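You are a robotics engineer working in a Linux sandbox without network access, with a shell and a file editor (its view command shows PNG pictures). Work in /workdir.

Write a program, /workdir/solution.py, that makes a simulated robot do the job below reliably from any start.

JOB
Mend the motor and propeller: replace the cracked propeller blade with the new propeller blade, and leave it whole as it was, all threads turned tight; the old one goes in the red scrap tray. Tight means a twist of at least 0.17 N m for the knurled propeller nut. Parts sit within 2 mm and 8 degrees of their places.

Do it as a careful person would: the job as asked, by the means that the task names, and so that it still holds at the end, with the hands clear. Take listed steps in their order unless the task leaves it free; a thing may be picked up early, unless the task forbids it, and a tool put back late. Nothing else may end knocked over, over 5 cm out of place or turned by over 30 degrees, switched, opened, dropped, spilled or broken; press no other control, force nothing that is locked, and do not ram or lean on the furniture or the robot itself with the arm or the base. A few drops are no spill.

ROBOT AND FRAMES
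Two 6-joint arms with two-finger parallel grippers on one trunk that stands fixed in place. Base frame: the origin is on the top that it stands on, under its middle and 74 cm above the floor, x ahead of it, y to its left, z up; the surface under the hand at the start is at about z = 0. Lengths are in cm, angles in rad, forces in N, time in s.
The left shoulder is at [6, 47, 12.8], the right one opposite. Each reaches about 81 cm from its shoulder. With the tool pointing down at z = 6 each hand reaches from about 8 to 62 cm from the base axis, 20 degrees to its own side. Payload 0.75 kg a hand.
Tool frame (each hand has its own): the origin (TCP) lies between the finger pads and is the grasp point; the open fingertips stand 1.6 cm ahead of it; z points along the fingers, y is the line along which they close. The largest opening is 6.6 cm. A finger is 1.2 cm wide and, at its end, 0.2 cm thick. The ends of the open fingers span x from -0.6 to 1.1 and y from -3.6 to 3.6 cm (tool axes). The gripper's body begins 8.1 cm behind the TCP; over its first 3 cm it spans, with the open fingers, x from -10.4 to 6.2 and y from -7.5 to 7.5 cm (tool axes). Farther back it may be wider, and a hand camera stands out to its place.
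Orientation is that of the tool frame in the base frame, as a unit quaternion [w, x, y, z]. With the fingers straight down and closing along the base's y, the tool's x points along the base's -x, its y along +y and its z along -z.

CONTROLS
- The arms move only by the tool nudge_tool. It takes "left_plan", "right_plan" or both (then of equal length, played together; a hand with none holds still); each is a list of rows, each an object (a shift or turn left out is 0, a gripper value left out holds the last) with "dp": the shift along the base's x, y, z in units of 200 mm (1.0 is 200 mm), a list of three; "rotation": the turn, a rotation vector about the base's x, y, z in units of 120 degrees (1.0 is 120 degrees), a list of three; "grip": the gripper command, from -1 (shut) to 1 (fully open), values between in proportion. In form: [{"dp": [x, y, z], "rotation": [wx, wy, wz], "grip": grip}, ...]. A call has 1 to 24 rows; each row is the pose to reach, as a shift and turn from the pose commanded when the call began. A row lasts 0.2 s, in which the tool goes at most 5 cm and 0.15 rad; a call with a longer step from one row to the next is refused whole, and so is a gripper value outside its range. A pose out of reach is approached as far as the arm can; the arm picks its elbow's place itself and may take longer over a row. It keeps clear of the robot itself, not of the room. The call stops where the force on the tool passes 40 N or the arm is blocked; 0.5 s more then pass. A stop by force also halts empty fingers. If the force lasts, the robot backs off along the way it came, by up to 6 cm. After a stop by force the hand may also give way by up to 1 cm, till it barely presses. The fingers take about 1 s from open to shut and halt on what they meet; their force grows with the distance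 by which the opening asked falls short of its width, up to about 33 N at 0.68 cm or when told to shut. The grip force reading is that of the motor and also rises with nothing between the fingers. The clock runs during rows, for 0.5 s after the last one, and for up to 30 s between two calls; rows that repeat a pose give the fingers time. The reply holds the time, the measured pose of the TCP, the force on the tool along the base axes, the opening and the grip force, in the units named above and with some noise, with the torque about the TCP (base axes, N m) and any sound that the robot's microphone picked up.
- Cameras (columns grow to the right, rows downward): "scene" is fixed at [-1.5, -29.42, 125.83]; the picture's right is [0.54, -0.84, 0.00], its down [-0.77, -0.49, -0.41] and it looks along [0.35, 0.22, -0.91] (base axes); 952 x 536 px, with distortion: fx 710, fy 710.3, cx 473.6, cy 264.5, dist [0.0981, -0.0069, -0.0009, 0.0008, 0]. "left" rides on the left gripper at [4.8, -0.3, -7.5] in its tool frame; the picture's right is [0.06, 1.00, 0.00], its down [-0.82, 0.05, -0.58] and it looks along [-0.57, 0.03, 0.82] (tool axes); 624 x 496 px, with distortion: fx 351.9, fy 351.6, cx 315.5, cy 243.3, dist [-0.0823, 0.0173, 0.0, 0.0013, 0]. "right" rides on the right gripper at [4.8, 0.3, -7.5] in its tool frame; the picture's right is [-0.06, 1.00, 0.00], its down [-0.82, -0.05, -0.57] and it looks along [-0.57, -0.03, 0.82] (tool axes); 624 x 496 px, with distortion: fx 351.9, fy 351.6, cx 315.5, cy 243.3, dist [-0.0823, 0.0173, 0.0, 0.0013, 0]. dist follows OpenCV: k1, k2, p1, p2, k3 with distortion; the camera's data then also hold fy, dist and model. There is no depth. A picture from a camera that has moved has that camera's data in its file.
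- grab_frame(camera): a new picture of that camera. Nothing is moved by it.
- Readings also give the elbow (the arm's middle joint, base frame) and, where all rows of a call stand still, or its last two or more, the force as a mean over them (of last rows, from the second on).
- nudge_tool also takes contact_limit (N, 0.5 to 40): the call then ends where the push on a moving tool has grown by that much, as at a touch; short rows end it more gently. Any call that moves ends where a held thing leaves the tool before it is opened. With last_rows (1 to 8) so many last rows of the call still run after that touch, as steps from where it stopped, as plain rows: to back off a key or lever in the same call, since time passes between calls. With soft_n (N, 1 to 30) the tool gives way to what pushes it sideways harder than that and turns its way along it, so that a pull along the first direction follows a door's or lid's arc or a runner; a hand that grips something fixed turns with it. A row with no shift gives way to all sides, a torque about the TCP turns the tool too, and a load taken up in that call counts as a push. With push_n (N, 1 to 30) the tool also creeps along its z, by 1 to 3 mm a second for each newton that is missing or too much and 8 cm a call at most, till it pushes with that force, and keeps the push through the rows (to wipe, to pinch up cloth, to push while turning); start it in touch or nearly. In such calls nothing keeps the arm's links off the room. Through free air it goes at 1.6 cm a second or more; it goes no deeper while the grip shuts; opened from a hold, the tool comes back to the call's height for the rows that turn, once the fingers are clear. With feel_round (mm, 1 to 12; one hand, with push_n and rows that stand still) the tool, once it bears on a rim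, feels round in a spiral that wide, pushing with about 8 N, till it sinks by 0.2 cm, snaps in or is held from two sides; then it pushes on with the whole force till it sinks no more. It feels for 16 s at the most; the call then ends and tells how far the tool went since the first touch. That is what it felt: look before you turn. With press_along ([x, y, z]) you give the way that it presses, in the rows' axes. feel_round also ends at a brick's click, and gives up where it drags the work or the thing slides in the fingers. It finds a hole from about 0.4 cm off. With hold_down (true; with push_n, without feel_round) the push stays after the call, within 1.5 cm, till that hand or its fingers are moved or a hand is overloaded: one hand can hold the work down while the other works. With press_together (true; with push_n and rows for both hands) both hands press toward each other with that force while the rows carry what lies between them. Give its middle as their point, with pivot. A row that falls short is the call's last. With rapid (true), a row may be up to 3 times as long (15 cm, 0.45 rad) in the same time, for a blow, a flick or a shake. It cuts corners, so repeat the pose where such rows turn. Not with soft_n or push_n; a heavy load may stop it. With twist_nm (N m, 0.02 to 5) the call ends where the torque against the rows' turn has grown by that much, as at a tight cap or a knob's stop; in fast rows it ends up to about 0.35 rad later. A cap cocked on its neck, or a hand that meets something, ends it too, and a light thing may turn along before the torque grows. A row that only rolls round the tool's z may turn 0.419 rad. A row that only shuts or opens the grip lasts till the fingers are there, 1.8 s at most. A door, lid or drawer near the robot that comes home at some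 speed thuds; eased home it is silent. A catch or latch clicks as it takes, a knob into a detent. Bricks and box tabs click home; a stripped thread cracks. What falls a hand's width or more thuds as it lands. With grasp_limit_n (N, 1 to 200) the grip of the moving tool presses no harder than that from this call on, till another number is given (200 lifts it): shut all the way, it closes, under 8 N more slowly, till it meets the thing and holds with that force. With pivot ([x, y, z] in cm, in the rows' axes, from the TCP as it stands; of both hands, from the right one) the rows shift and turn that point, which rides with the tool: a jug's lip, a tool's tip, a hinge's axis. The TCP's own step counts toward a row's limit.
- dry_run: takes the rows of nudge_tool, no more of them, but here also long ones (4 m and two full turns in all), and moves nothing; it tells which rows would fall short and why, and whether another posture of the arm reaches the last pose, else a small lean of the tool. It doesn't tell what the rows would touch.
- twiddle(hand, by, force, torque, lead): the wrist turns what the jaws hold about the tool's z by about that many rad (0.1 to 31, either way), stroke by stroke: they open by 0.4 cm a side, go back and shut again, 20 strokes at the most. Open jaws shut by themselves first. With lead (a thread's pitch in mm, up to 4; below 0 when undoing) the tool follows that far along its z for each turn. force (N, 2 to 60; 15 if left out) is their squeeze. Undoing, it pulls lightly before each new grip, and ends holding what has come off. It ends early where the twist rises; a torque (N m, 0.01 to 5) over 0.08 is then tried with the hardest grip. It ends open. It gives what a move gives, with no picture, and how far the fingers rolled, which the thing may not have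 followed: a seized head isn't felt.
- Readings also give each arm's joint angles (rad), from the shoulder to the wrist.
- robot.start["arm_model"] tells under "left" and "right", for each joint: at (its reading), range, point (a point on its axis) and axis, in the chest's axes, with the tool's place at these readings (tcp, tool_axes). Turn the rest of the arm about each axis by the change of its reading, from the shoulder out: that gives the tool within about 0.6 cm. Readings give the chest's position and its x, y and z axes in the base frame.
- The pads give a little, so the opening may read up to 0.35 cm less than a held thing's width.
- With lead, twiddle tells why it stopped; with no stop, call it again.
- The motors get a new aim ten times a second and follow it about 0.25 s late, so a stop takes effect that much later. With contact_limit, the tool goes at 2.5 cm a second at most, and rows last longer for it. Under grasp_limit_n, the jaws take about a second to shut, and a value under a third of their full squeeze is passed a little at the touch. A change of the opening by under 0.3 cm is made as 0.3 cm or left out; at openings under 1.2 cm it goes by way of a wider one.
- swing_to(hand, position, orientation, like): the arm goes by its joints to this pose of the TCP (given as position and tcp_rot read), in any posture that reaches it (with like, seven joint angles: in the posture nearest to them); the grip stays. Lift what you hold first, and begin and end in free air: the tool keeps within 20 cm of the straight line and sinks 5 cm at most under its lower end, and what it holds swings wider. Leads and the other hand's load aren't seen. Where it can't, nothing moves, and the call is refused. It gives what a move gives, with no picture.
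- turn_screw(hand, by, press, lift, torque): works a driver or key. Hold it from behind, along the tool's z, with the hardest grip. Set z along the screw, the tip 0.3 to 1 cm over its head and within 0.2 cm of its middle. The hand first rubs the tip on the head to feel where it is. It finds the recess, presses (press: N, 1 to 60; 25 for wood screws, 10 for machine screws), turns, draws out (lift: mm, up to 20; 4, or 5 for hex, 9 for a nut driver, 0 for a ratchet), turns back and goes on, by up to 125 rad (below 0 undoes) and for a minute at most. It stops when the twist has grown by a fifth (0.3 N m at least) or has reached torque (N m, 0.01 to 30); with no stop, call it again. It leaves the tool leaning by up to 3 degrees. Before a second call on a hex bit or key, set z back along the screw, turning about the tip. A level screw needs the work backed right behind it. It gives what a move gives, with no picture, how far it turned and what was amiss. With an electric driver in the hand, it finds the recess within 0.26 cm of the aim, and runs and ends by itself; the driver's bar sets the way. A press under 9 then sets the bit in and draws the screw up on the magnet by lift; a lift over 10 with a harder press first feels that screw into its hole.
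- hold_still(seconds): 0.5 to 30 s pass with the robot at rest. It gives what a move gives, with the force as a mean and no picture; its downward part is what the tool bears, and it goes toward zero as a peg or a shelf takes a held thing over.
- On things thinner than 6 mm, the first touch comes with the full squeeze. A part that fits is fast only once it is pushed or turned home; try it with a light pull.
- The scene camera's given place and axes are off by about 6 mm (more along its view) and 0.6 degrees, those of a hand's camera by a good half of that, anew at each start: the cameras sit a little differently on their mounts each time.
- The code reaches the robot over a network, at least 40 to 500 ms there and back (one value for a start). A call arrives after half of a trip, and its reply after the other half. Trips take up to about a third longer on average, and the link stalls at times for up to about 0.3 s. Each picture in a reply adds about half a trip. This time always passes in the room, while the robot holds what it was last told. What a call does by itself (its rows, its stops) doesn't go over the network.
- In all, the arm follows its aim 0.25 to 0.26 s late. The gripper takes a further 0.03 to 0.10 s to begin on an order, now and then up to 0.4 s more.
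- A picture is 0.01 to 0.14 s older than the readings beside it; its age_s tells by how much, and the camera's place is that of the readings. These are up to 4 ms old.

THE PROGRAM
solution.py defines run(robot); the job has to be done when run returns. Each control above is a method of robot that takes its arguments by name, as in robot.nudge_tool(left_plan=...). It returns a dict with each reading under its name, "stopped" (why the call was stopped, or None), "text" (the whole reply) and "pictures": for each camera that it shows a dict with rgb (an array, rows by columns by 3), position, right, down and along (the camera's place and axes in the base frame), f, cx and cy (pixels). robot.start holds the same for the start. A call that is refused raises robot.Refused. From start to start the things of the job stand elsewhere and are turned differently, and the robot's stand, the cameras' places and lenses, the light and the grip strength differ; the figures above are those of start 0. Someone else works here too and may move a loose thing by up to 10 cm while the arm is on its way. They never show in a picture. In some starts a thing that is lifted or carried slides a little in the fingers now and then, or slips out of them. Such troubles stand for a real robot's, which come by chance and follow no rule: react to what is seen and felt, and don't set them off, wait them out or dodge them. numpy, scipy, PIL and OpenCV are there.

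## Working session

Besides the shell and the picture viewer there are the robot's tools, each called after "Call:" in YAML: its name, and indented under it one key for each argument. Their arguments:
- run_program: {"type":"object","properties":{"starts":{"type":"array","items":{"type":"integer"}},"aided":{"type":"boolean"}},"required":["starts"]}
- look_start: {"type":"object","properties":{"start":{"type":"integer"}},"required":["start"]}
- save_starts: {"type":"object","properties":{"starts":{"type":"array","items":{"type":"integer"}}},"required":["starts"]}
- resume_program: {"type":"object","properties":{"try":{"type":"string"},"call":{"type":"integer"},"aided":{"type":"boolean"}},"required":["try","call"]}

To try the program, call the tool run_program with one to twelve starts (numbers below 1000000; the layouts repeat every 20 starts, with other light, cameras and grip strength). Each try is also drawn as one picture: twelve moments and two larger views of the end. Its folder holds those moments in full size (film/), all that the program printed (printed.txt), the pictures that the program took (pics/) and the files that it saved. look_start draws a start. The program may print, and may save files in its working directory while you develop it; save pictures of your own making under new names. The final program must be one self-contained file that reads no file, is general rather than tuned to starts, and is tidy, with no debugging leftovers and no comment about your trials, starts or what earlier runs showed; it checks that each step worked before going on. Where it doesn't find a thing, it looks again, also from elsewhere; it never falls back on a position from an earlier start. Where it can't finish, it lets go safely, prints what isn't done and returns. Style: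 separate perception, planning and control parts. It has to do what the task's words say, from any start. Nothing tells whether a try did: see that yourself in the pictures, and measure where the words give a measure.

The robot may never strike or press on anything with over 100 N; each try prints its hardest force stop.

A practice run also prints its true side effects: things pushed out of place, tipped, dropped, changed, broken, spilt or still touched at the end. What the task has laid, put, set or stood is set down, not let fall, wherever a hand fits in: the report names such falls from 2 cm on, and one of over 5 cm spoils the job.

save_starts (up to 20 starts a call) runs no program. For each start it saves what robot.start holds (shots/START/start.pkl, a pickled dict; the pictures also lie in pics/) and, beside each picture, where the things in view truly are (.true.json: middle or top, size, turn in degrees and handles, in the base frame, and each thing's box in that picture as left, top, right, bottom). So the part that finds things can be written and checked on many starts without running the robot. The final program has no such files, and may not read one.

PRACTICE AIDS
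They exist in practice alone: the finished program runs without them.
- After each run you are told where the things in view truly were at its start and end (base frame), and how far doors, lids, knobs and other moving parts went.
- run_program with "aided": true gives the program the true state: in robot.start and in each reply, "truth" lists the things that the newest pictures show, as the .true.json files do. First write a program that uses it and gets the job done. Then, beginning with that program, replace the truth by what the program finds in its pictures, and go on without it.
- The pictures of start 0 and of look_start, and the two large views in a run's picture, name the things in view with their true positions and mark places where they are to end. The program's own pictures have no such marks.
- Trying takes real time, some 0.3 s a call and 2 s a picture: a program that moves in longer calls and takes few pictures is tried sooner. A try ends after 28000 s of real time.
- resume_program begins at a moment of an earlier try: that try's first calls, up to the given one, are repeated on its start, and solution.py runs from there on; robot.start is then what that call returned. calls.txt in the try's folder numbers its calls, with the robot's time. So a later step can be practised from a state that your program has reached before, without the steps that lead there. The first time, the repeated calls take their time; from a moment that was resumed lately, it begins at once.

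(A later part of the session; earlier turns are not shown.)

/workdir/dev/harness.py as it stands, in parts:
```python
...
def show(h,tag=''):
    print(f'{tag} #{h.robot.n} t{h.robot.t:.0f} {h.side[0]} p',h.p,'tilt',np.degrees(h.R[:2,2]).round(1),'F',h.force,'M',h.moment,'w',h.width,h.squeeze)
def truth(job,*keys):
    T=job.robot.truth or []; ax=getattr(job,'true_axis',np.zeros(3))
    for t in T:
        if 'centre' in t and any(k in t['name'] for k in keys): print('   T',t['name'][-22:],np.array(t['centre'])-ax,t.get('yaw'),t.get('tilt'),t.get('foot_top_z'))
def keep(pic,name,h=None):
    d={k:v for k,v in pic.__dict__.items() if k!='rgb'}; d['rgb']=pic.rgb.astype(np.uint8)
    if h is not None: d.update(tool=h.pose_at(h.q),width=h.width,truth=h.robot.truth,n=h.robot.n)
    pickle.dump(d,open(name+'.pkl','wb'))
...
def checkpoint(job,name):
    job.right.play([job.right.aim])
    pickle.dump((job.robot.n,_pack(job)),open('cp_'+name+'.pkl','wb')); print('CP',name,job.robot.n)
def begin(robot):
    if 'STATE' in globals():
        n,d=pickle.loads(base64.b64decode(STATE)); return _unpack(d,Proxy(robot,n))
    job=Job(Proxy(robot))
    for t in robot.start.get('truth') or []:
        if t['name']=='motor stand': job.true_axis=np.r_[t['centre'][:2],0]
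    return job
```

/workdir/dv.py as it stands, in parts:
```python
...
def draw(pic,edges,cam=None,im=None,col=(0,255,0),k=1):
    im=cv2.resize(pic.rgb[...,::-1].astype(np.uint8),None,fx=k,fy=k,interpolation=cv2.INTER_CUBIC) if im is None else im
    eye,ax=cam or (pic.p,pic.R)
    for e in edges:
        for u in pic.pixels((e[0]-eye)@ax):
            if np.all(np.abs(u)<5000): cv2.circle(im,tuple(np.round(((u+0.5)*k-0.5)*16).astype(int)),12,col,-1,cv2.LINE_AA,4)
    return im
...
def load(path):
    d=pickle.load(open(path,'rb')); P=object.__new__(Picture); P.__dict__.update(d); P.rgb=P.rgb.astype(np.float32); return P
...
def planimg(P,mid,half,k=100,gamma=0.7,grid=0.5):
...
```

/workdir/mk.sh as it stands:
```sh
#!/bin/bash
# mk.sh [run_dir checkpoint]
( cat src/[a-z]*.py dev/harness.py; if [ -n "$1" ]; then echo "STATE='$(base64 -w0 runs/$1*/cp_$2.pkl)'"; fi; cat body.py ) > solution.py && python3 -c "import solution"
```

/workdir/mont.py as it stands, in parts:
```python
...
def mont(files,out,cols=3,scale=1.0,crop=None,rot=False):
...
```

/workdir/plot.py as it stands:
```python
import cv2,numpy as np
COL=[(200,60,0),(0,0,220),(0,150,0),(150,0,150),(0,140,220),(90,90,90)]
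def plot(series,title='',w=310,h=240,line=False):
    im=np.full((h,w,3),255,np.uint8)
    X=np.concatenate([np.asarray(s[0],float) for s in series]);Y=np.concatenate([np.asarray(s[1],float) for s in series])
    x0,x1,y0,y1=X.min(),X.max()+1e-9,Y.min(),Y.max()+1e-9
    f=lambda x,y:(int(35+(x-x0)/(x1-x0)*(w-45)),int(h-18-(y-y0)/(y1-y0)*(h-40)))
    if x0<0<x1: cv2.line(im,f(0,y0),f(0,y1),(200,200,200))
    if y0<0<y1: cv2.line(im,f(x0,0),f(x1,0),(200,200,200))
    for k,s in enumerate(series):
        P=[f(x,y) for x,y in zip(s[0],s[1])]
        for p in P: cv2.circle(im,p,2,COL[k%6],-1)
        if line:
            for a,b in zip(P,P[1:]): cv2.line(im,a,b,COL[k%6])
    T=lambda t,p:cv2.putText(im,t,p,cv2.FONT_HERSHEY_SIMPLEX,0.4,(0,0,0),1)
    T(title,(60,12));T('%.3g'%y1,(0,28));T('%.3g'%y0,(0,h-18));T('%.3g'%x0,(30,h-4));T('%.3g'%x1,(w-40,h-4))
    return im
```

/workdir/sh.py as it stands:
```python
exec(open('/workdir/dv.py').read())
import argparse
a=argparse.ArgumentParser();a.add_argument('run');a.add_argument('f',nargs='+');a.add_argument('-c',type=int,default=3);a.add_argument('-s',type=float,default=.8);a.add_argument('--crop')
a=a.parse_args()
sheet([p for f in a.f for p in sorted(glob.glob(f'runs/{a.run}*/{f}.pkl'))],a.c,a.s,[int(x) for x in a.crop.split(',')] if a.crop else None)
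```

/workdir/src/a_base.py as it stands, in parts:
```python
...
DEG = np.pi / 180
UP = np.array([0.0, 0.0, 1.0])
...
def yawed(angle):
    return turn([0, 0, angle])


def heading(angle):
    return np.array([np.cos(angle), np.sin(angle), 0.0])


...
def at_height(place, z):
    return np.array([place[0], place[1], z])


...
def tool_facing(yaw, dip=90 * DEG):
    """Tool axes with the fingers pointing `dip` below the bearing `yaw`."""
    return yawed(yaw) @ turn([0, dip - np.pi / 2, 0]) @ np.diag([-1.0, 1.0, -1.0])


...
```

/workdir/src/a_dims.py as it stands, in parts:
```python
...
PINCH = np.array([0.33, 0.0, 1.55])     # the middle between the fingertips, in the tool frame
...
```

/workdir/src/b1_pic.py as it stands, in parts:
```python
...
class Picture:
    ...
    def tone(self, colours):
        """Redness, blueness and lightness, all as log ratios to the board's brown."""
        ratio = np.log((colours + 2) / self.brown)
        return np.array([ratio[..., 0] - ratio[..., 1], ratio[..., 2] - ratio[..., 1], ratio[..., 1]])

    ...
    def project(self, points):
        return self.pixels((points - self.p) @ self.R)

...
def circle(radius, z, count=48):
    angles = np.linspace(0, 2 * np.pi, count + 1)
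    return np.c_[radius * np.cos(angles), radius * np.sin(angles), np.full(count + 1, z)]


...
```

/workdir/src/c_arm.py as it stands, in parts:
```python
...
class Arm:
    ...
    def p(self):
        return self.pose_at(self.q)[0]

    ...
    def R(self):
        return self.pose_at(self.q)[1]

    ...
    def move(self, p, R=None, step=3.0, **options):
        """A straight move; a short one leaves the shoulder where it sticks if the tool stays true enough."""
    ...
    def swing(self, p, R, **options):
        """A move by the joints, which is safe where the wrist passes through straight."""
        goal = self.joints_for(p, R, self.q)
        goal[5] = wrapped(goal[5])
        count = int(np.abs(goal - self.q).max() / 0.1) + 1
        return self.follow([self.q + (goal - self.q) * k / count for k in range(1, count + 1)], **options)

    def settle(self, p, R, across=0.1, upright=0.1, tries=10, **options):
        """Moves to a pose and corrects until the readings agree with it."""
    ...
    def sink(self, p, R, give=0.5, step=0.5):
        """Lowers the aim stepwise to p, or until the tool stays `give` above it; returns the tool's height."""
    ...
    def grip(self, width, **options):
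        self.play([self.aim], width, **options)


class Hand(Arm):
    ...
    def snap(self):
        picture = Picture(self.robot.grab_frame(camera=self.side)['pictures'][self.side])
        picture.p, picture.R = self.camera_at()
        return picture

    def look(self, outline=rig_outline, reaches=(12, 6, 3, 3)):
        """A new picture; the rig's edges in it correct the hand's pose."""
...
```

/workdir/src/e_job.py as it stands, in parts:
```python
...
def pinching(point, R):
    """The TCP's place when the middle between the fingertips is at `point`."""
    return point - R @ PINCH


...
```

Call:
resume_program:
  try: "019_start0"
  call: 274
  aided: true

```text
start 0: the program ran to its end; ended at 324 s after 32 calls; force stops 0; side effects: prop blade old is still touched; picture: runs/022_start0/film.png
truly, at the start (base frame, cm): black cross mount middle [33.0, -1.5, 4.8], turned -90.0 degrees; red motor bell middle [33.0, -1.5, 8.8], turned -90.0 degrees; silver drive collar middle [33.0, -1.5, 8.2], turned -90.0 degrees; grey propeller hub middle [33.0, -1.5, 9.2], turned 180.0 degrees; propeller blade middle [41.5, 16.4, 1.5], turned -90.0 degrees; propeller blade middle [36.1, -6.8, 9.3], turned -60.0 degrees; propeller blade middle [36.1, 3.8, 9.3], turned 60.0 degrees; blue hub plate middle [33.0, -1.5, 10.1], turned -90.0 degrees; white spinner back plate middle [33.0, -1.5, 10.9], turned -90.0 degrees; orange spinner middle [33.0, -1.5, 13.3], turned -90.0 degrees; cracked propeller blade middle [26.9, -1.5, 9.3], turned -180.0 degrees; red scrap tray top [45.5, -20.5, 1.6], turned 90.0 degrees; motor stand middle [33.0, -1.5, 3.0], turned -90.0 degrees; red scrap tray middle [45.5, -20.5, 2.3], turned -90.0 degrees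; motor building board middle [37.0, -1.5, 0.6], turned -90.0 degrees; blue club t-shirt middle [30.0, -48.2, 5.3], its own corners (two of the hem, then the upper outer ends) [[42.1, -46.1, 5.5], [41.7, -52.6, 5.0], [33.0, -55.3, 5.1], [33.5, -41.0, 5.3]], the middle of its top edge [42.6, -48.2, 4.9], 27% lying open
truly, at the end (base frame, cm): black cross mount middle [33.0, -1.6, 4.8], turned -90.0 degrees; copper wound stator middle [33.0, -1.6, 5.6], turned -91.0 degrees; red motor bell middle [33.0, -1.8, 8.8], turned -89.0 degrees; silver drive collar middle [33.0, -1.8, 8.2], turned -86.0 degrees; grey propeller hub middle [33.1, -1.8, 11.1], turned -176.0 degrees; propeller blade middle [41.6, 16.3, 1.5], turned -91.0 degrees; propeller blade middle [36.7, -6.6, 12.0], turned -53.0 degrees; propeller blade middle [35.6, 3.7, 9.8], turned 66.0 degrees; blue hub plate middle [31.1, -17.3, 1.6], turned -150.0 degrees; white spinner back plate middle [23.5, -16.3, 1.7], turned -152.0 degrees; brass washer middle [34.9, -25.3, 1.5], turned -154.0 degrees; knurled propeller nut middle [30.2, -25.5, 1.8], turned -79.0 degrees; orange spinner middle [23.4, -25.6, 3.7], turned -150.0 degrees; cracked propeller blade middle [27.0, -2.1, 11.0], turned -176.0 degrees; red scrap tray top [45.5, -20.5, 1.6], turned 90.0 degrees; motor stand middle [33.0, -1.6, 3.0], turned -90.0 degrees
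CP free 283
True
grip #294 t316 r p [-3.69 -0.14 10.12] tilt [ 3.7 -0. ] F [2.6 6.1 3.8] M [-0.07 -0.05  0.02] w 1.22 32.7
   T grey propeller hub [-0.1  0.   9.5] -177.0 12 [8.3, 10.7]
   T blue hub plate [ -1.9 -15.8   1.6] -150.0 0 [1.2, 1.9]
   T racked propeller blade [-6.2 -0.4  8.7] -176.0 18 [7.1, 10.3]
up #296 t318 r p [-3.67 -0.15 10.31] tilt [-1.8  0.1] F [-4.8 -6.7  1.2] M [ 0.19 -0.17  0.01] w 1.2 33.0
   T grey propeller hub [-0.1 -0.1  9.5] -176.0 11 [8.3, 10.6]
   T blue hub plate [ -1.9 -15.8   1.6] -150.0 0 [1.2, 1.9]
   T racked propeller blade [-6.3 -0.5  9.2] -176.0 15 [8.0, 10.3]
up #298 t319 r p [-3.61 -0.22 10.43] tilt [-2.1  0.1] F [-0.8 -0.6 -1.2] M [ 0.   -0.06  0.01] w 1.19 32.8
   T grey propeller hub [-0.1 -0.1  9.6] -176.0 11 [8.4, 10.7]
   T blue hub plate [ -1.9 -15.8   1.6] -150.0 0 [1.2, 1.9]
   T racked propeller blade [-6.2 -0.5  9.3] -175.0 15 [8.2, 10.4]
up #300 t320 r p [-3.52 -0.33 10.92] tilt [-2.1 -0.2] F [-3.3 -3.5 -4.1] M [0.14 0.   0.02] w 1.19 32.6
   T grey propeller hub [ 0.  -0.2  9.9] -175.0 13 [8.8, 11.0]
   T blue hub plate [ -1.9 -15.8   1.6] -150.0 0 [1.2, 1.9]
   T racked propeller blade [-6.1 -0.6  9.8] -176.0 16 [8.6, 10.9]
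up #302 t322 r p [-3.45 -0.3  11.58] tilt [-2.1 -0.3] F [-3.  -3.9 -3.6] M [0.15 0.01 0.02] w 1.19 32.8
   T grey propeller hub [ 0.1 -0.2 10.6] -175.0 13 [9.5, 11.7]
   T blue hub plate [ -1.9 -15.8   1.6] -150.0 0 [1.2, 1.9]
   T racked propeller blade [-6.  -0.6 10.5] -176.0 16 [9.3, 11.6]
up #304 t323 r p [-3.46 -0.34 12.11] tilt [-2.1 -0.5] F [-2.3 -4.1 -4.3] M [0.17 0.   0.02] w 1.19 33.4
   T grey propeller hub [ 0.1 -0.3 11. ] -176.0 13 [10.0, 12.1]
   T blue hub plate [ -1.9 -15.8   1.6] -150.0 0 [1.2, 1.9]
   T racked propeller blade [-6.1 -0.6 10.9] -176.0 16 [9.8, 12.0]
CP lifted 306
```

```bash
cd /workdir; cat > body.py <<'E'
def run(robot):
    job=begin(robot); L,R=job.left,job.right
    g=np.array([-2.88,-0.27,0])
    B=tool_facing(np.pi+3*DEG,100*DEG)
    R.settle(pinching(at_height(g,11),B),B); keep(R.look(),'c0',R)
    print(R.settle(pinching(at_height(g,9.05),B),B,across=0.06)); keep(R.look(),'c1',R); show(R); truth(job,'cracked','hub')
    R.grip(0,grasp_limit_n=10); show(R,'grip'); keep(R.look(),'c2',R); truth(job,'cracked','hub')
    B=tool_facing(np.pi+3*DEG,96*DEG)
    for z in (9.15,9.5,10.2,11):
        R.move(pinching(at_height(g,z),B),B,step=0.3); show(R,'up'); keep(R.look(),f'c3_{z}',R); truth(job,'cracked','hub')
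    checkpoint(job,'lifted')
E
./mk.sh 022 free
```

```text
(no output)
```

Call:
resume_program:
  try: "022_start0"
  call: 283
  aided: true

```text
start 0: the program ran to its end; ended at 321 s after 18 calls; force stops 0; side effects: prop blade old is still touched; picture: runs/023_start0/film.png
truly, at the start (base frame, cm): black cross mount middle [33.0, -1.5, 4.8], turned -90.0 degrees; red motor bell middle [33.0, -1.5, 8.8], turned -90.0 degrees; silver drive collar middle [33.0, -1.5, 8.2], turned -90.0 degrees; grey propeller hub middle [33.0, -1.5, 9.2], turned 180.0 degrees; propeller blade middle [41.5, 16.4, 1.5], turned -90.0 degrees; propeller blade middle [36.1, -6.8, 9.3], turned -60.0 degrees; propeller blade middle [36.1, 3.8, 9.3], turned 60.0 degrees; blue hub plate middle [33.0, -1.5, 10.1], turned -90.0 degrees; white spinner back plate middle [33.0, -1.5, 10.9], turned -90.0 degrees; orange spinner middle [33.0, -1.5, 13.3], turned -90.0 degrees; cracked propeller blade middle [26.9, -1.5, 9.3], turned -180.0 degrees; red scrap tray top [45.5, -20.5, 1.6], turned 90.0 degrees; motor stand middle [33.0, -1.5, 3.0], turned -90.0 degrees; red scrap tray middle [45.5, -20.5, 2.3], turned -90.0 degrees; motor building board middle [37.0, -1.5, 0.6], turned -90.0 degrees; blue club t-shirt middle [30.0, -48.2, 5.3], its own corners (two of the hem, then the upper outer ends) [[42.1, -46.1, 5.5], [41.7, -52.6, 5.0], [33.0, -55.3, 5.1], [33.5, -41.0, 5.3]], the middle of its top edge [42.6, -48.2, 4.9], 27% lying open
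truly, at the end (base frame, cm): black cross mount middle [33.0, -1.6, 4.8], turned -90.0 degrees; copper wound stator middle [33.0, -1.6, 5.7], turned -91.0 degrees; red motor bell middle [32.8, -2.0, 9.1], turned -95.0 degrees; silver drive collar middle [32.8, -1.9, 8.5], turned -92.0 degrees; grey propeller hub middle [32.8, -2.0, 10.1], turned -180.0 degrees; propeller blade middle [41.6, 16.3, 1.5], turned -91.0 degrees; propeller blade middle [36.1, -7.2, 9.8], turned -58.0 degrees; propeller blade middle [35.8, 3.2, 9.0], turned 61.0 degrees; blue hub plate middle [31.1, -17.3, 1.6], turned -150.0 degrees; white spinner back plate middle [23.5, -16.3, 1.7], turned -152.0 degrees; brass washer middle [34.9, -25.3, 1.5], turned -154.0 degrees; knurled propeller nut middle [30.2, -25.5, 1.8], turned -79.0 degrees; orange spinner middle [23.4, -25.6, 3.7], turned -150.0 degrees; cracked propeller blade middle [26.9, -2.0, 11.6], turned -179.0 degrees; red scrap tray top [45.5, -20.5, 1.6], turned 90.0 degrees; motor stand middle [33.0, -1.6, 3.0], turned -90.0 degrees
True
 #290 t312 r p [-3.44 -0.31 10.53] tilt [9.8 0.1] F [ 0.7 -0.6 -0.9] M [ 0.12 -0.02 -0.01] w 2.77 0.0
   T grey propeller hub [ 0.  -0.2  9.2] -180.0 0 [8.6, 9.8]
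   T blue hub plate [ -1.9 -15.8   1.6] -150.0 0 [1.2, 1.9]
   T racked propeller blade [-6.1 -0.4  9.1] -177.0 4 [8.3, 9.9]
grip #291 t314 r p [-3.5  -0.26 10.53] tilt [9.9 0.1] F [-0.1  1.4  0.7] M [ 0.05 -0.09 -0.01] w 1.35 8.6
   T grey propeller hub [-0.1 -0.2  9.2] -179.0 1 [8.6, 9.9]
   T blue hub plate [ -1.9 -15.8   1.6] -150.0 0 [1.2, 1.9]
   T racked propeller blade [-6.2 -0.5  9.1] -177.0 4 [8.4, 9.9]
up #293 t315 r p [-3.53 -0.38 10.44] tilt [ 6.2 -0.2] F [-4.4 -7.2 -0.4] M [ 0.09 -0.09 -0.04] w 1.33 7.9
   T grey propeller hub [-0.2 -0.2  9.2] -176.0 3 [8.5, 9.9]
   T blue hub plate [ -1.9 -15.8   1.6] -150.0 0 [1.2, 1.9]
   T racked propeller blade [-6.3 -0.7  9.1] -176.0 4 [8.3, 9.8]
up #295 t316 r p [-3.45 -0.46 10.62] tilt [ 5.5 -0. ] F [-2.1 -2.7 -2.1] M [ 0.1  -0.12  0.  ] w 1.33 8.0
   T grey propeller hub [-0.1 -0.2  9.2] -174.0 1 [8.6, 9.9]
   T blue hub plate [ -1.9 -15.8   1.6] -150.0 0 [1.2, 1.9]
   T racked propeller blade [-6.2 -0.8  9.3] -176.0 3 [8.6, 10.0]
up #297 t318 r p [-3.39 -0.38 11.5 ] tilt [ 5.7 -0.3] F [ 2.3  1.4 -0.3] M [-0.12  0.09  0.  ] w 1.26 8.1
   T grey propeller hub [-0.1 -0.3  9.6] -174.0 9 [8.6, 10.7]
   T blue hub plate [ -1.9 -15.8   1.6] -150.0 0 [1.2, 1.9]
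   T racked propeller blade [-6.2 -0.8 10.3] -175.0 10 [9.5, 11.1]
up #299 t320 r p [-3.37 -0.37 12.48] tilt [ 5.5 -0.6] F [-2.6 -4.3 -5.3] M [ 0.14 -0.05 -0.01] w 1.19 8.8
   T grey propeller hub [-0.2 -0.5 10.1] -180.0 12 [8.9, 11.2]
   T blue hub plate [ -1.9 -15.8   1.6] -150.0 0 [1.2, 1.9]
   T racked propeller blade [-6.2 -0.5 11.6] -179.0 16 [10.1, 13.1]
CP lifted 301
```

```bash
cd /workdir; python3 - <<'E'
exec(open('/workdir/dv.py').read())
ims=[]
for n in ('c1','c2','c3_9.15','c3_9.5','c3_10.2','c3_11'):
    P=load(f'runs/023_start0/{n}.pkl'); im=P.rgb[0:300,220:420,::-1]
    ims.append((255*(im/255)**0.7).astype(np.uint8))
mont(ims,'tmp/m.png',6,1.3)
E
ls runs/023_start0/film; python3 mont.py runs/002_start0/leaf[0-3].png -c 2 -s 1 -o tmp/m2.png
```

```text
00_294s.png
01_294s.png
02_294s.png
03_310s.png
04_310s.png
05_310s.png
06_310s.png
07_310s.png
08_310s.png
09_321s.png
10_321s.png
11_321s.png
```

View /workdir/tmp/m.png

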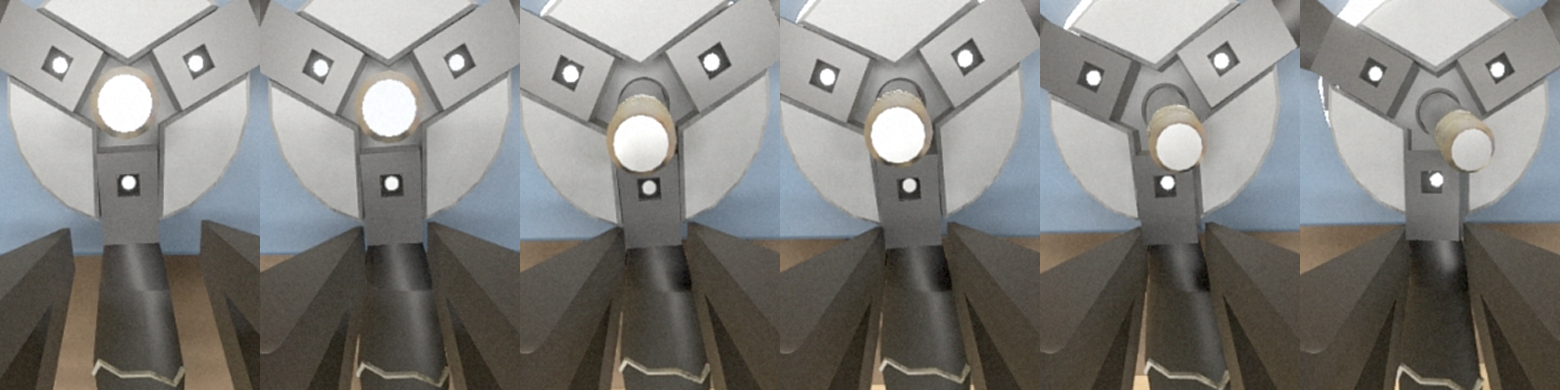

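```bash
cd /workdir; cat >> dev/harness.py <<'E'
def tru(job,name,k=0):
    T=job.robot.truth; st=[t for t in T if t['name']=='motor stand'][0]
    t=[t for t in T if t['name']==name and 'centre' in t][k]
    return np.array(t['centre'])-np.r_[st['centre'][:2],0],t['yaw']*DEG,t['tilt'],t['foot_top_z']
E
cat > body.py <<'E'
def run(robot):
    job=begin(robot); L,R=job.left,job.right
    def st(tag):
        R.look(); h=tru(job,'grey propeller hub'); b=tru(job,'cracked propeller blade'); print(f'  {tag} z{R.p[2]:.2f} w{R.width} hub',h[0],h[2],'blade',b[0],round(b[1]/DEG),b[2],b[3]); return h,b
    for k,(r,z,dip) in enumerate(((2.85,9.15,90),(2.85,9.05,100),(2.9,9.25,82),(2.85,8.8,100))):
        h,b=st('before'); yaw=b[1]; g=at_height(b[0],0)-heading(yaw)*(6.15-r)
        B=tool_facing(yaw,dip*DEG); print('TRY',r,z,dip)
        R.settle(pinching(at_height(g,11),B),B,across=0.2,upright=0.3); R.look()
        R.settle(pinching(at_height(g,z),B),B,across=0.06)
        R.grip(0,grasp_limit_n=200); st('grip'); keep(R.snap(),f'g{k}',R)
        for dz in (0.4,0.8,1.3):
            R.move(pinching(at_height(g,z+dz),B),B,step=0.2); h,b=st('up')
        keep(R.snap(),f'u{k}',R)
        if h[0][2]<9.35: print('FREE'); break
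        R.settle(pinching(at_height(g,z),B),B,tries=3); R.grip(2.8); R.move(pinching(at_height(g,12),B),B)
    checkpoint(job,'lifted')
E
./mk.sh 022 free
```

```text
(no output)
```

Call:
resume_program:
  try: "022_start0"
  call: 283
  aided: true

```text
start 0: the program ran to its end; ended at 368 s after 85 calls; force stops 0; side effects: none; picture: runs/024_start0/film.png
truly, at the start (base frame, cm): black cross mount middle [33.0, -1.5, 4.8], turned -90.0 degrees; red motor bell middle [33.0, -1.5, 8.8], turned -90.0 degrees; silver drive collar middle [33.0, -1.5, 8.2], turned -90.0 degrees; grey propeller hub middle [33.0, -1.5, 9.2], turned 180.0 degrees; propeller blade middle [41.5, 16.4, 1.5], turned -90.0 degrees; propeller blade middle [36.1, -6.8, 9.3], turned -60.0 degrees; propeller blade middle [36.1, 3.8, 9.3], turned 60.0 degrees; blue hub plate middle [33.0, -1.5, 10.1], turned -90.0 degrees; white spinner back plate middle [33.0, -1.5, 10.9], turned -90.0 degrees; orange spinner middle [33.0, -1.5, 13.3], turned -90.0 degrees; cracked propeller blade middle [26.9, -1.5, 9.3], turned -180.0 degrees; red scrap tray top [45.5, -20.5, 1.6], turned 90.0 degrees; motor stand middle [33.0, -1.5, 3.0], turned -90.0 degrees; red scrap tray middle [45.5, -20.5, 2.3], turned -90.0 degrees; motor building board middle [37.0, -1.5, 0.6], turned -90.0 degrees; blue club t-shirt middle [30.0, -48.2, 5.3], its own corners (two of the hem, then the upper outer ends) [[42.1, -46.1, 5.5], [41.7, -52.6, 5.0], [33.0, -55.3, 5.1], [33.5, -41.0, 5.3]], the middle of its top edge [42.6, -48.2, 4.9], 27% lying open
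truly, at the end (base frame, cm): black cross mount middle [33.0, -1.6, 4.8], turned -90.0 degrees; red motor bell middle [33.1, -1.7, 8.8], turned -89.0 degrees; silver drive collar middle [33.1, -1.7, 8.2], turned -88.0 degrees; grey propeller hub middle [33.1, -1.7, 9.2], turned 175.0 degrees; propeller blade middle [41.6, 16.3, 1.5], turned -92.0 degrees; propeller blade middle [35.9, -7.1, 9.0], turned -62.0 degrees; propeller blade middle [36.5, 3.4, 9.1], turned 57.0 degrees; blue hub plate middle [31.1, -17.3, 1.6], turned -150.0 degrees; white spinner back plate middle [23.5, -16.3, 1.7], turned -152.0 degrees; brass washer middle [34.9, -25.3, 1.5], turned -154.0 degrees; knurled propeller nut middle [30.2, -25.5, 1.8], turned -79.0 degrees; orange spinner middle [23.4, -25.6, 3.7], turned -150.0 degrees; cracked propeller blade middle [27.0, -1.1, 9.1], turned 175.0 degrees; red scrap tray top [45.5, -20.6, 1.6], turned 90.0 degrees; motor stand middle [33.0, -1.6, 3.0], turned -90.0 degrees; motor building board middle [37.0, -1.6, 0.6], turned -90.0 degrees
  before z14.82 w2.77 hub [ 0.  -0.1  9.2] 0 blade [-6.1 -0.3  9.1] -177 4 [8.3, 9.9]
TRY 2.85 9.15 90
  grip z10.78 w1.11 hub [0.  0.  9.4] 6 blade [-6.1 -0.1  8.8] -178 11 [7.5, 10.1]
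  up z10.91 w1.09 hub [-0.2 -0.1  9.4] 6 blade [-6.3 -0.3  9. ] -178 11 [7.7, 10.2]
  up z11.33 w1.09 hub [ 0.  -0.3  9.9] 6 blade [-6.1 -0.4  9.4] -178 12 [8.1, 10.7]
  up z11.84 w1.09 hub [-0.1 -0.1 10.3] 7 blade [-6.2 -0.2  9.9] -179 11 [8.6, 11.2]
  before z13.19 w2.79 hub [0.1 0.  9.2] 0 blade [-6.  -0.1  9.1] 180 4 [8.3, 9.9]
TRY 2.85 9.05 100
  grip z10.52 w1.23 hub [ 0.1 -0.1  9.2] 0 blade [-6.   0.1  9.1] 178 4 [8.4, 9.9]
  up z10.52 w1.23 hub [ 0.  -0.2  9.2] 2 blade [-6.2 -0.1  9.2] 179 4 [8.4, 9.9]
  up z11.03 w1.23 hub [-0.1 -0.3  9.7] 2 blade [-6.2 -0.2  9.7] 179 4 [9.0, 10.4]
  up z12.02 w1.23 hub [-0.1 -0.2 10.6] 1 blade [-6.2 -0.1 10.7] 178 3 [10.0, 11.4]
  before z13.39 w2.83 hub [ 0.1 -0.1  9.2] 0 blade [-6.   0.   9.1] 178 5 [8.2, 9.9]
TRY 2.9 9.25 82
  grip z10.87 w1.12 hub [ 0.1 -0.2  9.2] 0 blade [-6.   0.2  9.2] 176 5 [8.4, 9.9]
  up z11.08 w1.11 hub [ 0.1 -0.3  9.4] 2 blade [-6.1  0.1  9.4] 176 5 [8.6, 10.2]
  up z11.53 w1.09 hub [ 0.1 -0.3  9.8] 4 blade [-6.   0.2  9.8] 175 6 [9.0, 10.6]
  up z12.21 w1.09 hub [ 0.1 -0.4 10.4] 5 blade [-6.   0.1 10.5] 175 7 [9.7, 11.3]
  before z13.22 w2.79 hub [ 0.1 -0.1  9.2] 0 blade [-6.   0.3  9.1] 175 5 [8.3, 9.9]
TRY 2.85 8.8 100
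  grip z10.18 w1.15 hub [ 0.  -0.1  9.5] 8 blade [-6.1  0.3  9.1] 176 13 [7.9, 10.3]
  up z10.21 w1.15 hub [-0.1 -0.2  9.5] 9 blade [-6.2  0.3  9.1] 176 13 [7.9, 10.3]
  up z10.82 w1.15 hub [-0.1 -0.3 10.1] 11 blade [-6.2  0.2  9.7] 176 14 [8.5, 11.0]
  up z11.40 w1.15 hub [ 0.  -0.2 10.7] 11 blade [-6.1  0.3 10.3] 176 14 [9.1, 11.5]
CP lifted 368
```

```bash
cd /workdir; cat > body.py <<'E'
def run(robot):
    job=begin(robot); L,R=job.left,job.right
    def st(tag):
        R.look(); h=tru(job,'grey propeller hub'); b=tru(job,'cracked propeller blade'); print(f'  {tag} z{R.p[2]:.2f} w{R.width} hub',h[0],h[2],h[3],'blade',b[0],round(b[1]/DEG),b[2],b[3]); return h,b
    for k,(r,z,dip,up) in enumerate(((2.85,9.05,100,4),(2.85,9.05,100,7),(2.85,9.05,100,11))):
        h,b=st('before'); yaw=b[1]; g=at_height(b[0],0)-heading(yaw)*(6.15-r)
        B=tool_facing(yaw,dip*DEG); print('TRY',r,z,dip,up)
        R.settle(pinching(at_height(g,11),B),B,across=0.2,upright=0.3); R.look()
        R.settle(pinching(at_height(g,z),B),B,across=0.06)
        R.grip(0,grasp_limit_n=200); st('grip'); keep(R.snap(),f'g{k}',R)
        g=R.p+R.R@PINCH
        C=tool_facing(yaw,(dip-up)*DEG)
        for dz in (0.1,0.5,0.9,1.3):
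            R.settle(pinching(g+dz*UP,C),C,step=0.2,tries=3); h,b=st('up')
        keep(R.snap(),f'u{k}',R)
        if h[0][2]<9.35: print('FREE'); break
        R.settle(pinching(at_height(g,z),B),B,tries=3); R.grip(2.8); R.move(pinching(at_height(g,12),B),B)
    checkpoint(job,'lifted')
E
./mk.sh 022 free
```

```text
(no output)
```

Call:
resume_program:
  try: "022_start0"
  call: 283
  aided: true

```text
start 0: the program ran to its end; ended at 324 s after 23 calls; force stops 0; side effects: prop blade old is still touched; picture: runs/025_start0/film.png
truly, at the start (base frame, cm): black cross mount middle [33.0, -1.5, 4.8], turned -90.0 degrees; red motor bell middle [33.0, -1.5, 8.8], turned -90.0 degrees; silver drive collar middle [33.0, -1.5, 8.2], turned -90.0 degrees; grey propeller hub middle [33.0, -1.5, 9.2], turned 180.0 degrees; propeller blade middle [41.5, 16.4, 1.5], turned -90.0 degrees; propeller blade middle [36.1, -6.8, 9.3], turned -60.0 degrees; propeller blade middle [36.1, 3.8, 9.3], turned 60.0 degrees; blue hub plate middle [33.0, -1.5, 10.1], turned -90.0 degrees; white spinner back plate middle [33.0, -1.5, 10.9], turned -90.0 degrees; orange spinner middle [33.0, -1.5, 13.3], turned -90.0 degrees; cracked propeller blade middle [26.9, -1.5, 9.3], turned -180.0 degrees; red scrap tray top [45.5, -20.5, 1.6], turned 90.0 degrees; motor stand middle [33.0, -1.5, 3.0], turned -90.0 degrees; red scrap tray middle [45.5, -20.5, 2.3], turned -90.0 degrees; motor building board middle [37.0, -1.5, 0.6], turned -90.0 degrees; blue club t-shirt middle [30.0, -48.2, 5.3], its own corners (two of the hem, then the upper outer ends) [[42.1, -46.1, 5.5], [41.7, -52.6, 5.0], [33.0, -55.3, 5.1], [33.5, -41.0, 5.3]], the middle of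 its top edge [42.6, -48.2, 4.9], 27% lying open
truly, at the end (base frame, cm): black cross mount middle [33.0, -1.6, 4.8], turned -90.0 degrees; red motor bell middle [33.0, -1.7, 8.8], turned -92.0 degrees; silver drive collar middle [33.0, -1.7, 8.2], turned -90.0 degrees; grey propeller hub middle [32.9, -1.7, 9.2], turned -177.0 degrees; propeller blade middle [41.6, 16.3, 1.5], turned -91.0 degrees; propeller blade middle [36.1, -6.9, 9.1], turned -59.0 degrees; propeller blade middle [35.8, 3.7, 9.1], turned 62.0 degrees; blue hub plate middle [31.1, -17.3, 1.6], turned -150.0 degrees; white spinner back plate middle [23.5, -16.3, 1.7], turned -152.0 degrees; brass washer middle [34.9, -25.3, 1.5], turned -154.0 degrees; knurled propeller nut middle [30.2, -25.5, 1.8], turned -79.0 degrees; orange spinner middle [23.4, -25.6, 3.7], turned -150.0 degrees; cracked propeller blade middle [26.9, -1.8, 10.9], turned -178.0 degrees; red scrap tray top [45.5, -20.5, 1.6], turned 90.0 degrees; motor stand middle [33.0, -1.6, 3.0], turned -90.0 degrees; motor building board middle [37.0, -1.5, 0.6], turned -90.0 degrees
  before z14.82 w2.77 hub [ 0.  -0.1  9.2] 0 [8.6, 9.8] blade [-6.1 -0.3  9.1] -177 4 [8.3, 9.9]
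TRY 2.85 9.05 100 4
  grip z10.53 w1.24 hub [ 0.  -0.1  9.2] 0 [8.6, 9.8] blade [-6.1 -0.2  9.1] -179 4 [8.4, 9.9]
  up z10.61 w1.24 hub [-0.1 -0.1  9.2] 0 [8.6, 9.8] blade [-6.2 -0.3  9.4] -178 1 [9.0, 9.8]
  up z11.08 w1.24 hub [-0.1 -0.1  9.2] 0 [8.6, 9.8] blade [-6.2 -0.3  9.9] -178 2 [9.5, 10.3]
  up z11.51 w1.24 hub [-0.1 -0.1  9.2] 0 [8.6, 9.8] blade [-6.1 -0.3 10.3] -178 2 [9.9, 10.7]
  up z12.09 w1.23 hub [-0.1 -0.1  9.2] 0 [8.6, 9.8] blade [-6.1 -0.2 10.9] -178 2 [10.5, 11.3]
FREE
CP lifted 306
```

```bash
cd /workdir; cat > body.py <<'E'
def run(robot):
    job=begin(robot); L,R=job.left,job.right
    B=tool_facing(np.pi,96*DEG)
    R.move(pinching(np.array([-3,-0.2,14.5]),B),B); keep(R.look(),'c3',R)
    T=tool_facing(90*DEG,96*DEG); c=np.array([12.5,-19-3.3,0])
    R.move(pinching(np.array([-6,-10,15]),B),B); R.swing(pinching(at_height(c,14),T),T); keep(R.look(),'c4',R)
    R.settle(pinching(at_height(c,3.5),T),T,across=0.2,upright=0.3); keep(R.look(),'c5',R)
    R.sink(pinching(at_height(c,0),T),T,give=0.4,step=0.4); show(R,'sunk'); R.grip(3.2)
    R.move(pinching(at_height(c,10),T),T); keep(R.look(),'c6',R); truth(job,'cracked','tray')
    R.move(pinching(at_height(c,15),T),T,width=6.6); B=tool_facing(np.pi)
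    R.swing(pinching(np.array([-3,0,14.5]),B),B); keep(R.look(),'s0',R)
    R.settle(pinching(np.array([-3,0,11]),B),B); keep(R.look(),'s1',R); truth(job,'hub','blade')
    R.move(pinching(np.array([-3,0,15]),B),B)
    V=tool_facing(20*DEG); R.swing(pinching(np.array([-1,0,14.5]),V),V);  keep(R.look(),'s2',R)
    R.move(pinching(np.array([-4,-1.5,9.5]),V),V);  keep(R.look(),'s3',R)
    R.move(pinching(np.array([-4,-1.5,15]),V),V); R.move(np.array([-8,-22,20]),V)
    # left fetches
    N=tool_facing(-90*DEG); root=np.array([8.6+0.15,17.9+4.4,0])
    L.move(pinching(at_height(root,12)-[0,3,0],N),N); keep(L.look(reaches=(25,12,6,3,3)),'b0',L)
    L.settle(pinching(at_height(root,5),N),N,across=0.2,upright=0.3,width=3.5); keep(L.look(),'b1',L)
    checkpoint(job,'fetch')
E
./mk.sh 025 lifted
```

```text
(no output)
```

Call:
resume_program:
  try: "025_start0"
  call: 306
  aided: true

```text
start 0: the program ran to its end; ended at 374 s after 46 calls; force stops 0; side effects: none; picture: runs/026_start0/film.png
truly, at the start (base frame, cm): black cross mount middle [33.0, -1.5, 4.8], turned -90.0 degrees; red motor bell middle [33.0, -1.5, 8.8], turned -90.0 degrees; silver drive collar middle [33.0, -1.5, 8.2], turned -90.0 degrees; grey propeller hub middle [33.0, -1.5, 9.2], turned 180.0 degrees; propeller blade middle [41.5, 16.4, 1.5], turned -90.0 degrees; propeller blade middle [36.1, -6.8, 9.3], turned -60.0 degrees; propeller blade middle [36.1, 3.8, 9.3], turned 60.0 degrees; blue hub plate middle [33.0, -1.5, 10.1], turned -90.0 degrees; white spinner back plate middle [33.0, -1.5, 10.9], turned -90.0 degrees; orange spinner middle [33.0, -1.5, 13.3], turned -90.0 degrees; cracked propeller blade middle [26.9, -1.5, 9.3], turned -180.0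 degrees; red scrap tray top [45.5, -20.5, 1.6], turned 90.0 degrees; motor stand middle [33.0, -1.5, 3.0], turned -90.0 degrees; red scrap tray middle [45.5, -20.5, 2.3], turned -90.0 degrees; motor building board middle [37.0, -1.5, 0.6], turned -90.0 degrees; blue club t-shirt middle [30.0, -48.2, 5.3], its own corners (two of the hem, then the upper outer ends) [[42.1, -46.1, 5.5], [41.7, -52.6, 5.0], [33.0, -55.3, 5.1], [33.5, -41.0, 5.3]], the middle of its top edge [42.6, -48.2, 4.9], 27% lying open
truly, at the end (base frame, cm): black cross mount middle [33.0, -1.6, 4.8], turned -90.0 degrees; red motor bell middle [33.0, -1.7, 8.8], turned -92.0 degrees; silver drive collar middle [33.0, -1.7, 8.2], turned -90.0 degrees; grey propeller hub middle [32.9, -1.7, 9.2], turned -177.0 degrees; propeller blade middle [41.6, 16.3, 1.5], turned -92.0 degrees; propeller blade middle [36.1, -6.9, 9.1], turned -59.0 degrees; propeller blade middle [35.8, 3.7, 9.1], turned 62.0 degrees; blue hub plate middle [31.1, -17.3, 1.6], turned -150.0 degrees; white spinner back plate middle [23.5, -16.3, 1.7], turned -152.0 degrees; brass washer middle [34.9, -25.3, 1.5], turned -154.0 degrees; knurled propeller nut middle [30.2, -25.5, 1.8], turned -79.0 degrees; orange spinner middle [23.4, -25.6, 3.7], turned -150.0 degrees; cracked propeller blade middle [45.3, -20.6, 1.9], turned 89.0 degrees; red scrap tray top [45.1, -20.6, 1.6], turned 90.0 degrees; motor building board middle [37.0, -1.5, 0.6], turned -90.0 degrees; motor stand middle [33.0, -1.6, 3.0], turned -90.0 degrees
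sunk #319 t338 r p [ 12.52 -21.83   3.11] tilt [ 0.6 -5.7] F [-6.3 -2.   9.8] M [-0.07  0.15 -0.01] w 1.22 33.2
   T racked propeller blade [ 12.3 -19.1   1.9] 89.0 5 [1.2, 2.6]
   T red scrap tray [ 12.1 -19.1   2.3] -90.0 0 [1.2, 3.4]
   T grey propeller hub [-0.1 -0.2  9.2] -177.0 0 [8.6, 9.8]
   T propeller blade [ 8.6 17.8  1.5] -92.0 5 [0.8, 2.2]
   T propeller blade [ 3.1 -5.4  9.1] -59.0 4 [8.3, 9.9]
   T propeller blade [2.8 5.2 9.1] 62.0 4 [8.3, 9.9]
   T blue hub plate [ -1.9 -15.8   1.6] -150.0 0 [1.2, 1.9]
   T racked propeller blade [ 12.3 -19.1   1.9] 89.0 5 [1.2, 2.6]
CP fetch 352
```

```bash
cd /workdir; python3 sh.py 026 c6 s1 s3 b0 b1 c3 -c 3 -s 0.8
```

```text
(no output)
```

View /workdir/tmp/m.png

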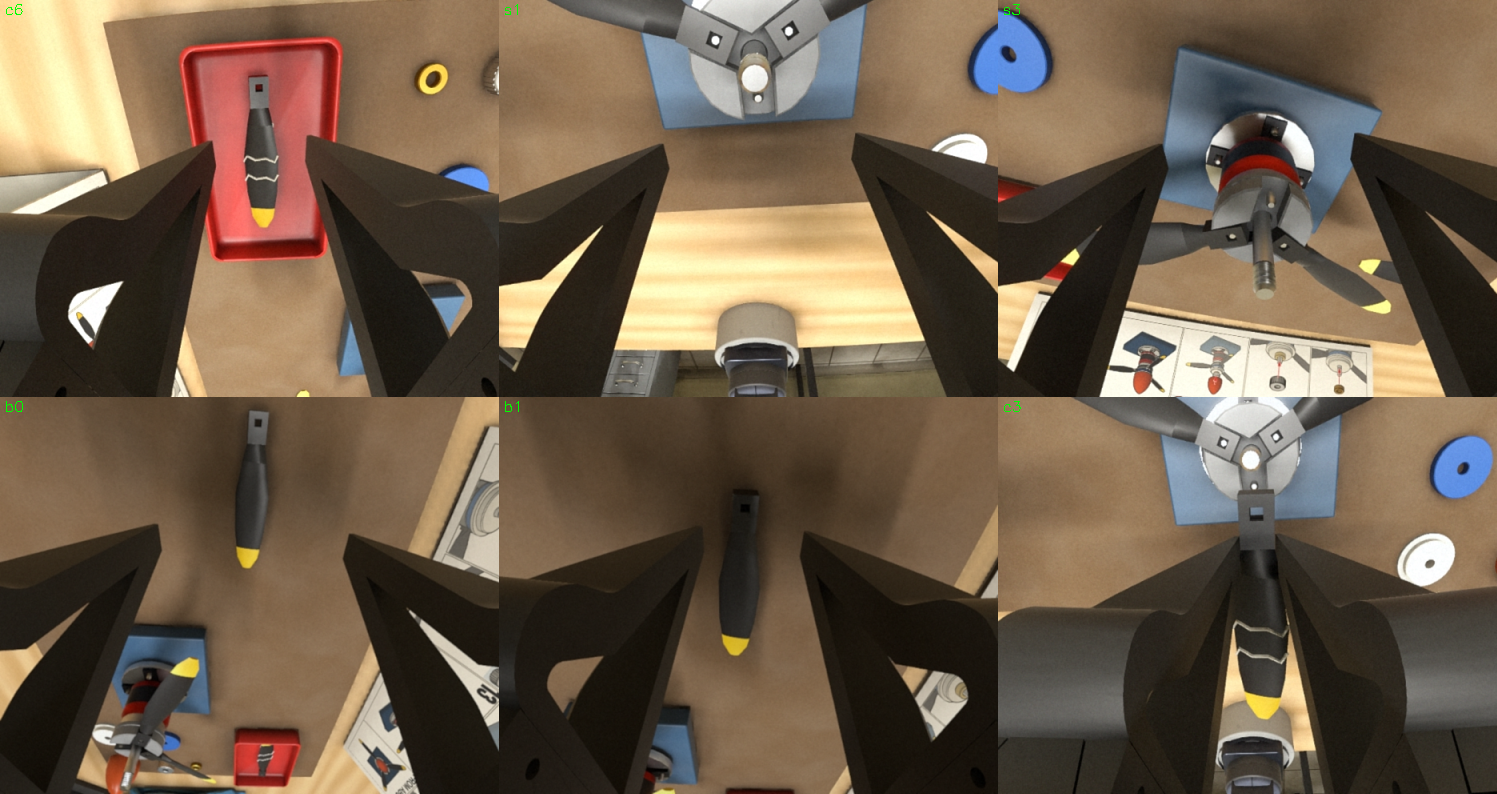

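```bash
cd /workdir; python3 - <<'E'
exec(open('/workdir/dv.py').read())
ims=[]
P=load('runs/026_start0/s3.pkl'); print(P.p); ax=np.array([-0.08,-0.1,0]); Y=yawed(183.5*DEG)
pin=ax+Y@[1.35,0,0]
E=[(np.array([pin+z*UP for z in (9.0,9.2,9.4,9.6,9.8)]),),(circle(2.2,9.8)+ax,),(circle(0.3,13.0,12)+ax,)]
im=draw(P,E,k=5); c=(P.project(ax+9.8*UP)*5).astype(int); a=im[c[1]-380:c[1]+420,c[0]-350:c[0]+350]
im=draw(P,[],k=5); b=im[c[1]-380:c[1]+420,c[0]-350:c[0]+350]
mont([(255*(x/255)**0.65).astype(np.uint8) for x in (a,b)],'tmp/m.png',2)
E
```

```text
[-7.57 -2.86 18.87]
```

View /workdir/tmp/m.png

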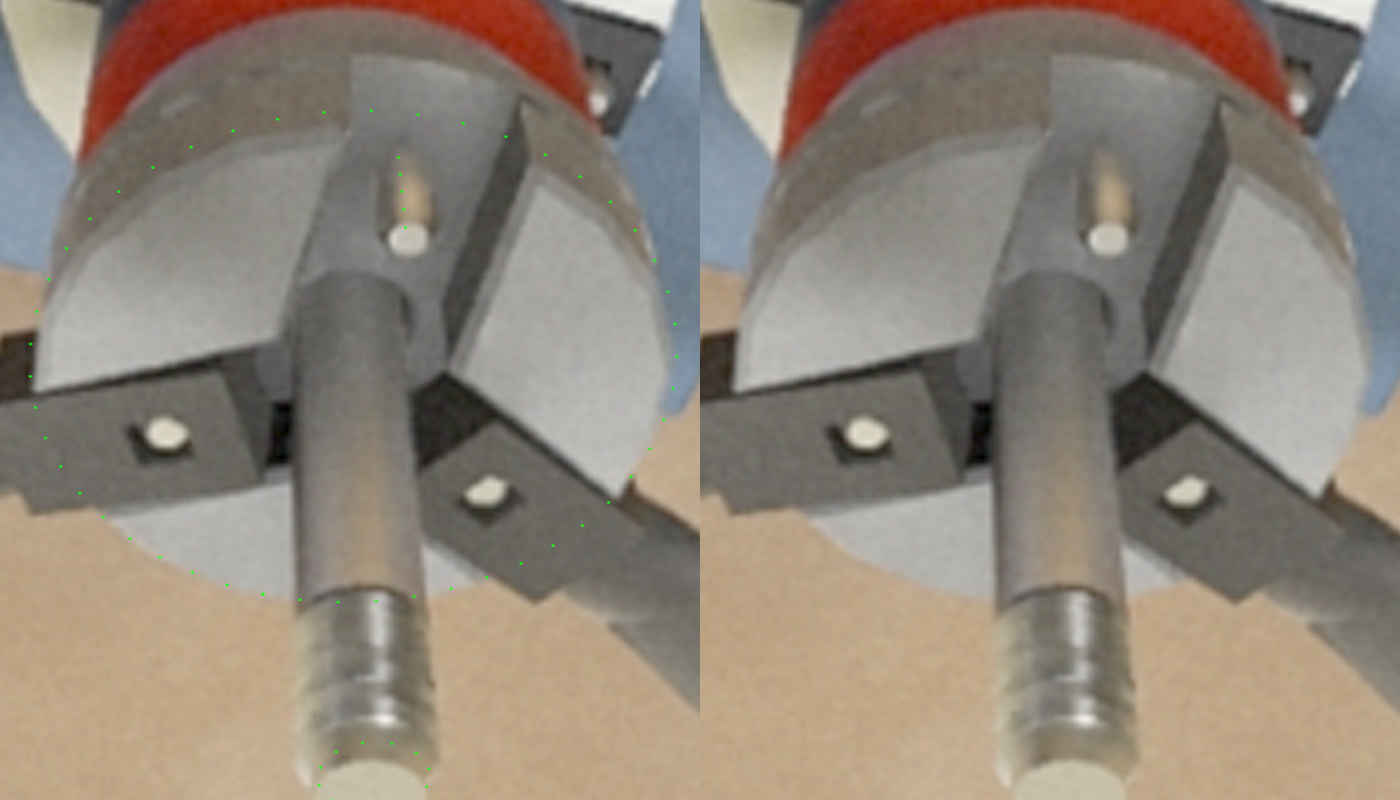

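```bash
cd /workdir; python3 - <<'E'
exec(open('/workdir/dv.py').read())
def t(f,uv):
    P=load(f); return P.tone(P.rgb[uv[1]-1:uv[1]+2,uv[0]-1:uv[0]+2].mean((0,1))).round(2),P.brown
r='runs/019_start0/'
for n,f,uv in (('brass',r+'washer_hover.pkl',(326,146)),('brass hand',r+'washer_up.pkl',(324,212)),('brass side',r+'washer_up.pkl',(324,161)),('brass board',r+'washer_p4.pkl',(318,173)),('white',r+'white_hover.pkl',(324,110)),('white hand',r+'white_up.pkl',(324,150)),('white rim',r+'white_up.pkl',(324,108)),('blue',r+'blue_hover.pkl',(322,100)),('blue hand',r+'blue_up.pkl',(322,150)),('stand',r+'blue_hover.pkl',(400,120)),('nut',r+'nut_p4.pkl',(330,158)),('nut hand',r+'nut_up.pkl',(324,225)),('root','runs/026_start0/b1.pkl',(308,160)),('foil','runs/026_start0/b1.pkl',(300,230)),('yellow','runs/026_start0/b1.pkl',(295,308)),('yellow2',r+'white_hover.pkl',(327,313)),('finger',r+'blue_up.pkl',(150,260)),('wood',r+'blue_up.pkl',(350,470)),('tray','runs/026_start0/c6.pkl',(280,150)),('hub',r+'hub_w.pkl',(322,85))): print(n,*t(f,uv))
ims=[]
P=load('runs/026_start0/b0.pkl'); ims.append(planimg(P,[8.7,17.9,1.55],6,55,gamma=0.6))
P=load('runs/026_start0/b1.pkl'); ims.append(planimg(P,[8.7,17.9,1.55],6,55,gamma=0.6))
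mont(ims,'tmp/m.png',2)
E
```

```text
brass [ 0.05 -0.92  0.04] [147.78 119.35  88.31]
brass hand [ 0.13 -1.33 -0.6 ] [141.67 113.77  83.81]
brass side [ 0.11 -0.5  -0.23] [141.67 113.77  83.81]
brass board [ 0.11 -1.16 -0.01] [119.53  95.43  70.87]
white [-0.17  0.17  0.84] [118.04  96.83  74.34]
white hand [-0.18  0.17  1.13] [84.49 68.52 52.  ]
white rim [-0.19  0.2   1.2 ] [84.49 68.52 52.  ]
blue [-0.45  0.65  0.06] [132.23 108.83  83.22]
blue hand [-0.51  0.74 -0.34] [147.55 120.46  89.43]
stand [-0.29  0.37 -0.06] [132.23 108.83  83.22]
nut [-0.16  0.08  0.21] [128.51 101.88  74.55]
nut hand [-0.16  0.08 -0.05] [147.32 118.49  87.66]
root [-0.16  0.11 -1.13] [106.83  84.33  61.79]
foil [-0.2   0.16 -0.97] [106.83  84.33  61.79]
yellow [-0.07 -1.15  0.78] [106.83  84.33  61.79]
yellow2 [-0.2  -0.27  0.97] [118.04  96.83  74.34]
finger [-0.02  0.05 -1.24] [147.55 120.46  89.43]
wood [-0.04 -0.05  0.59] [147.55 120.46  89.43]
tray [0.43 0.24 0.06] [135.49 107.94  80.36]
hub [-0.19  0.22  0.56] [108.64  88.58  68.07]
```

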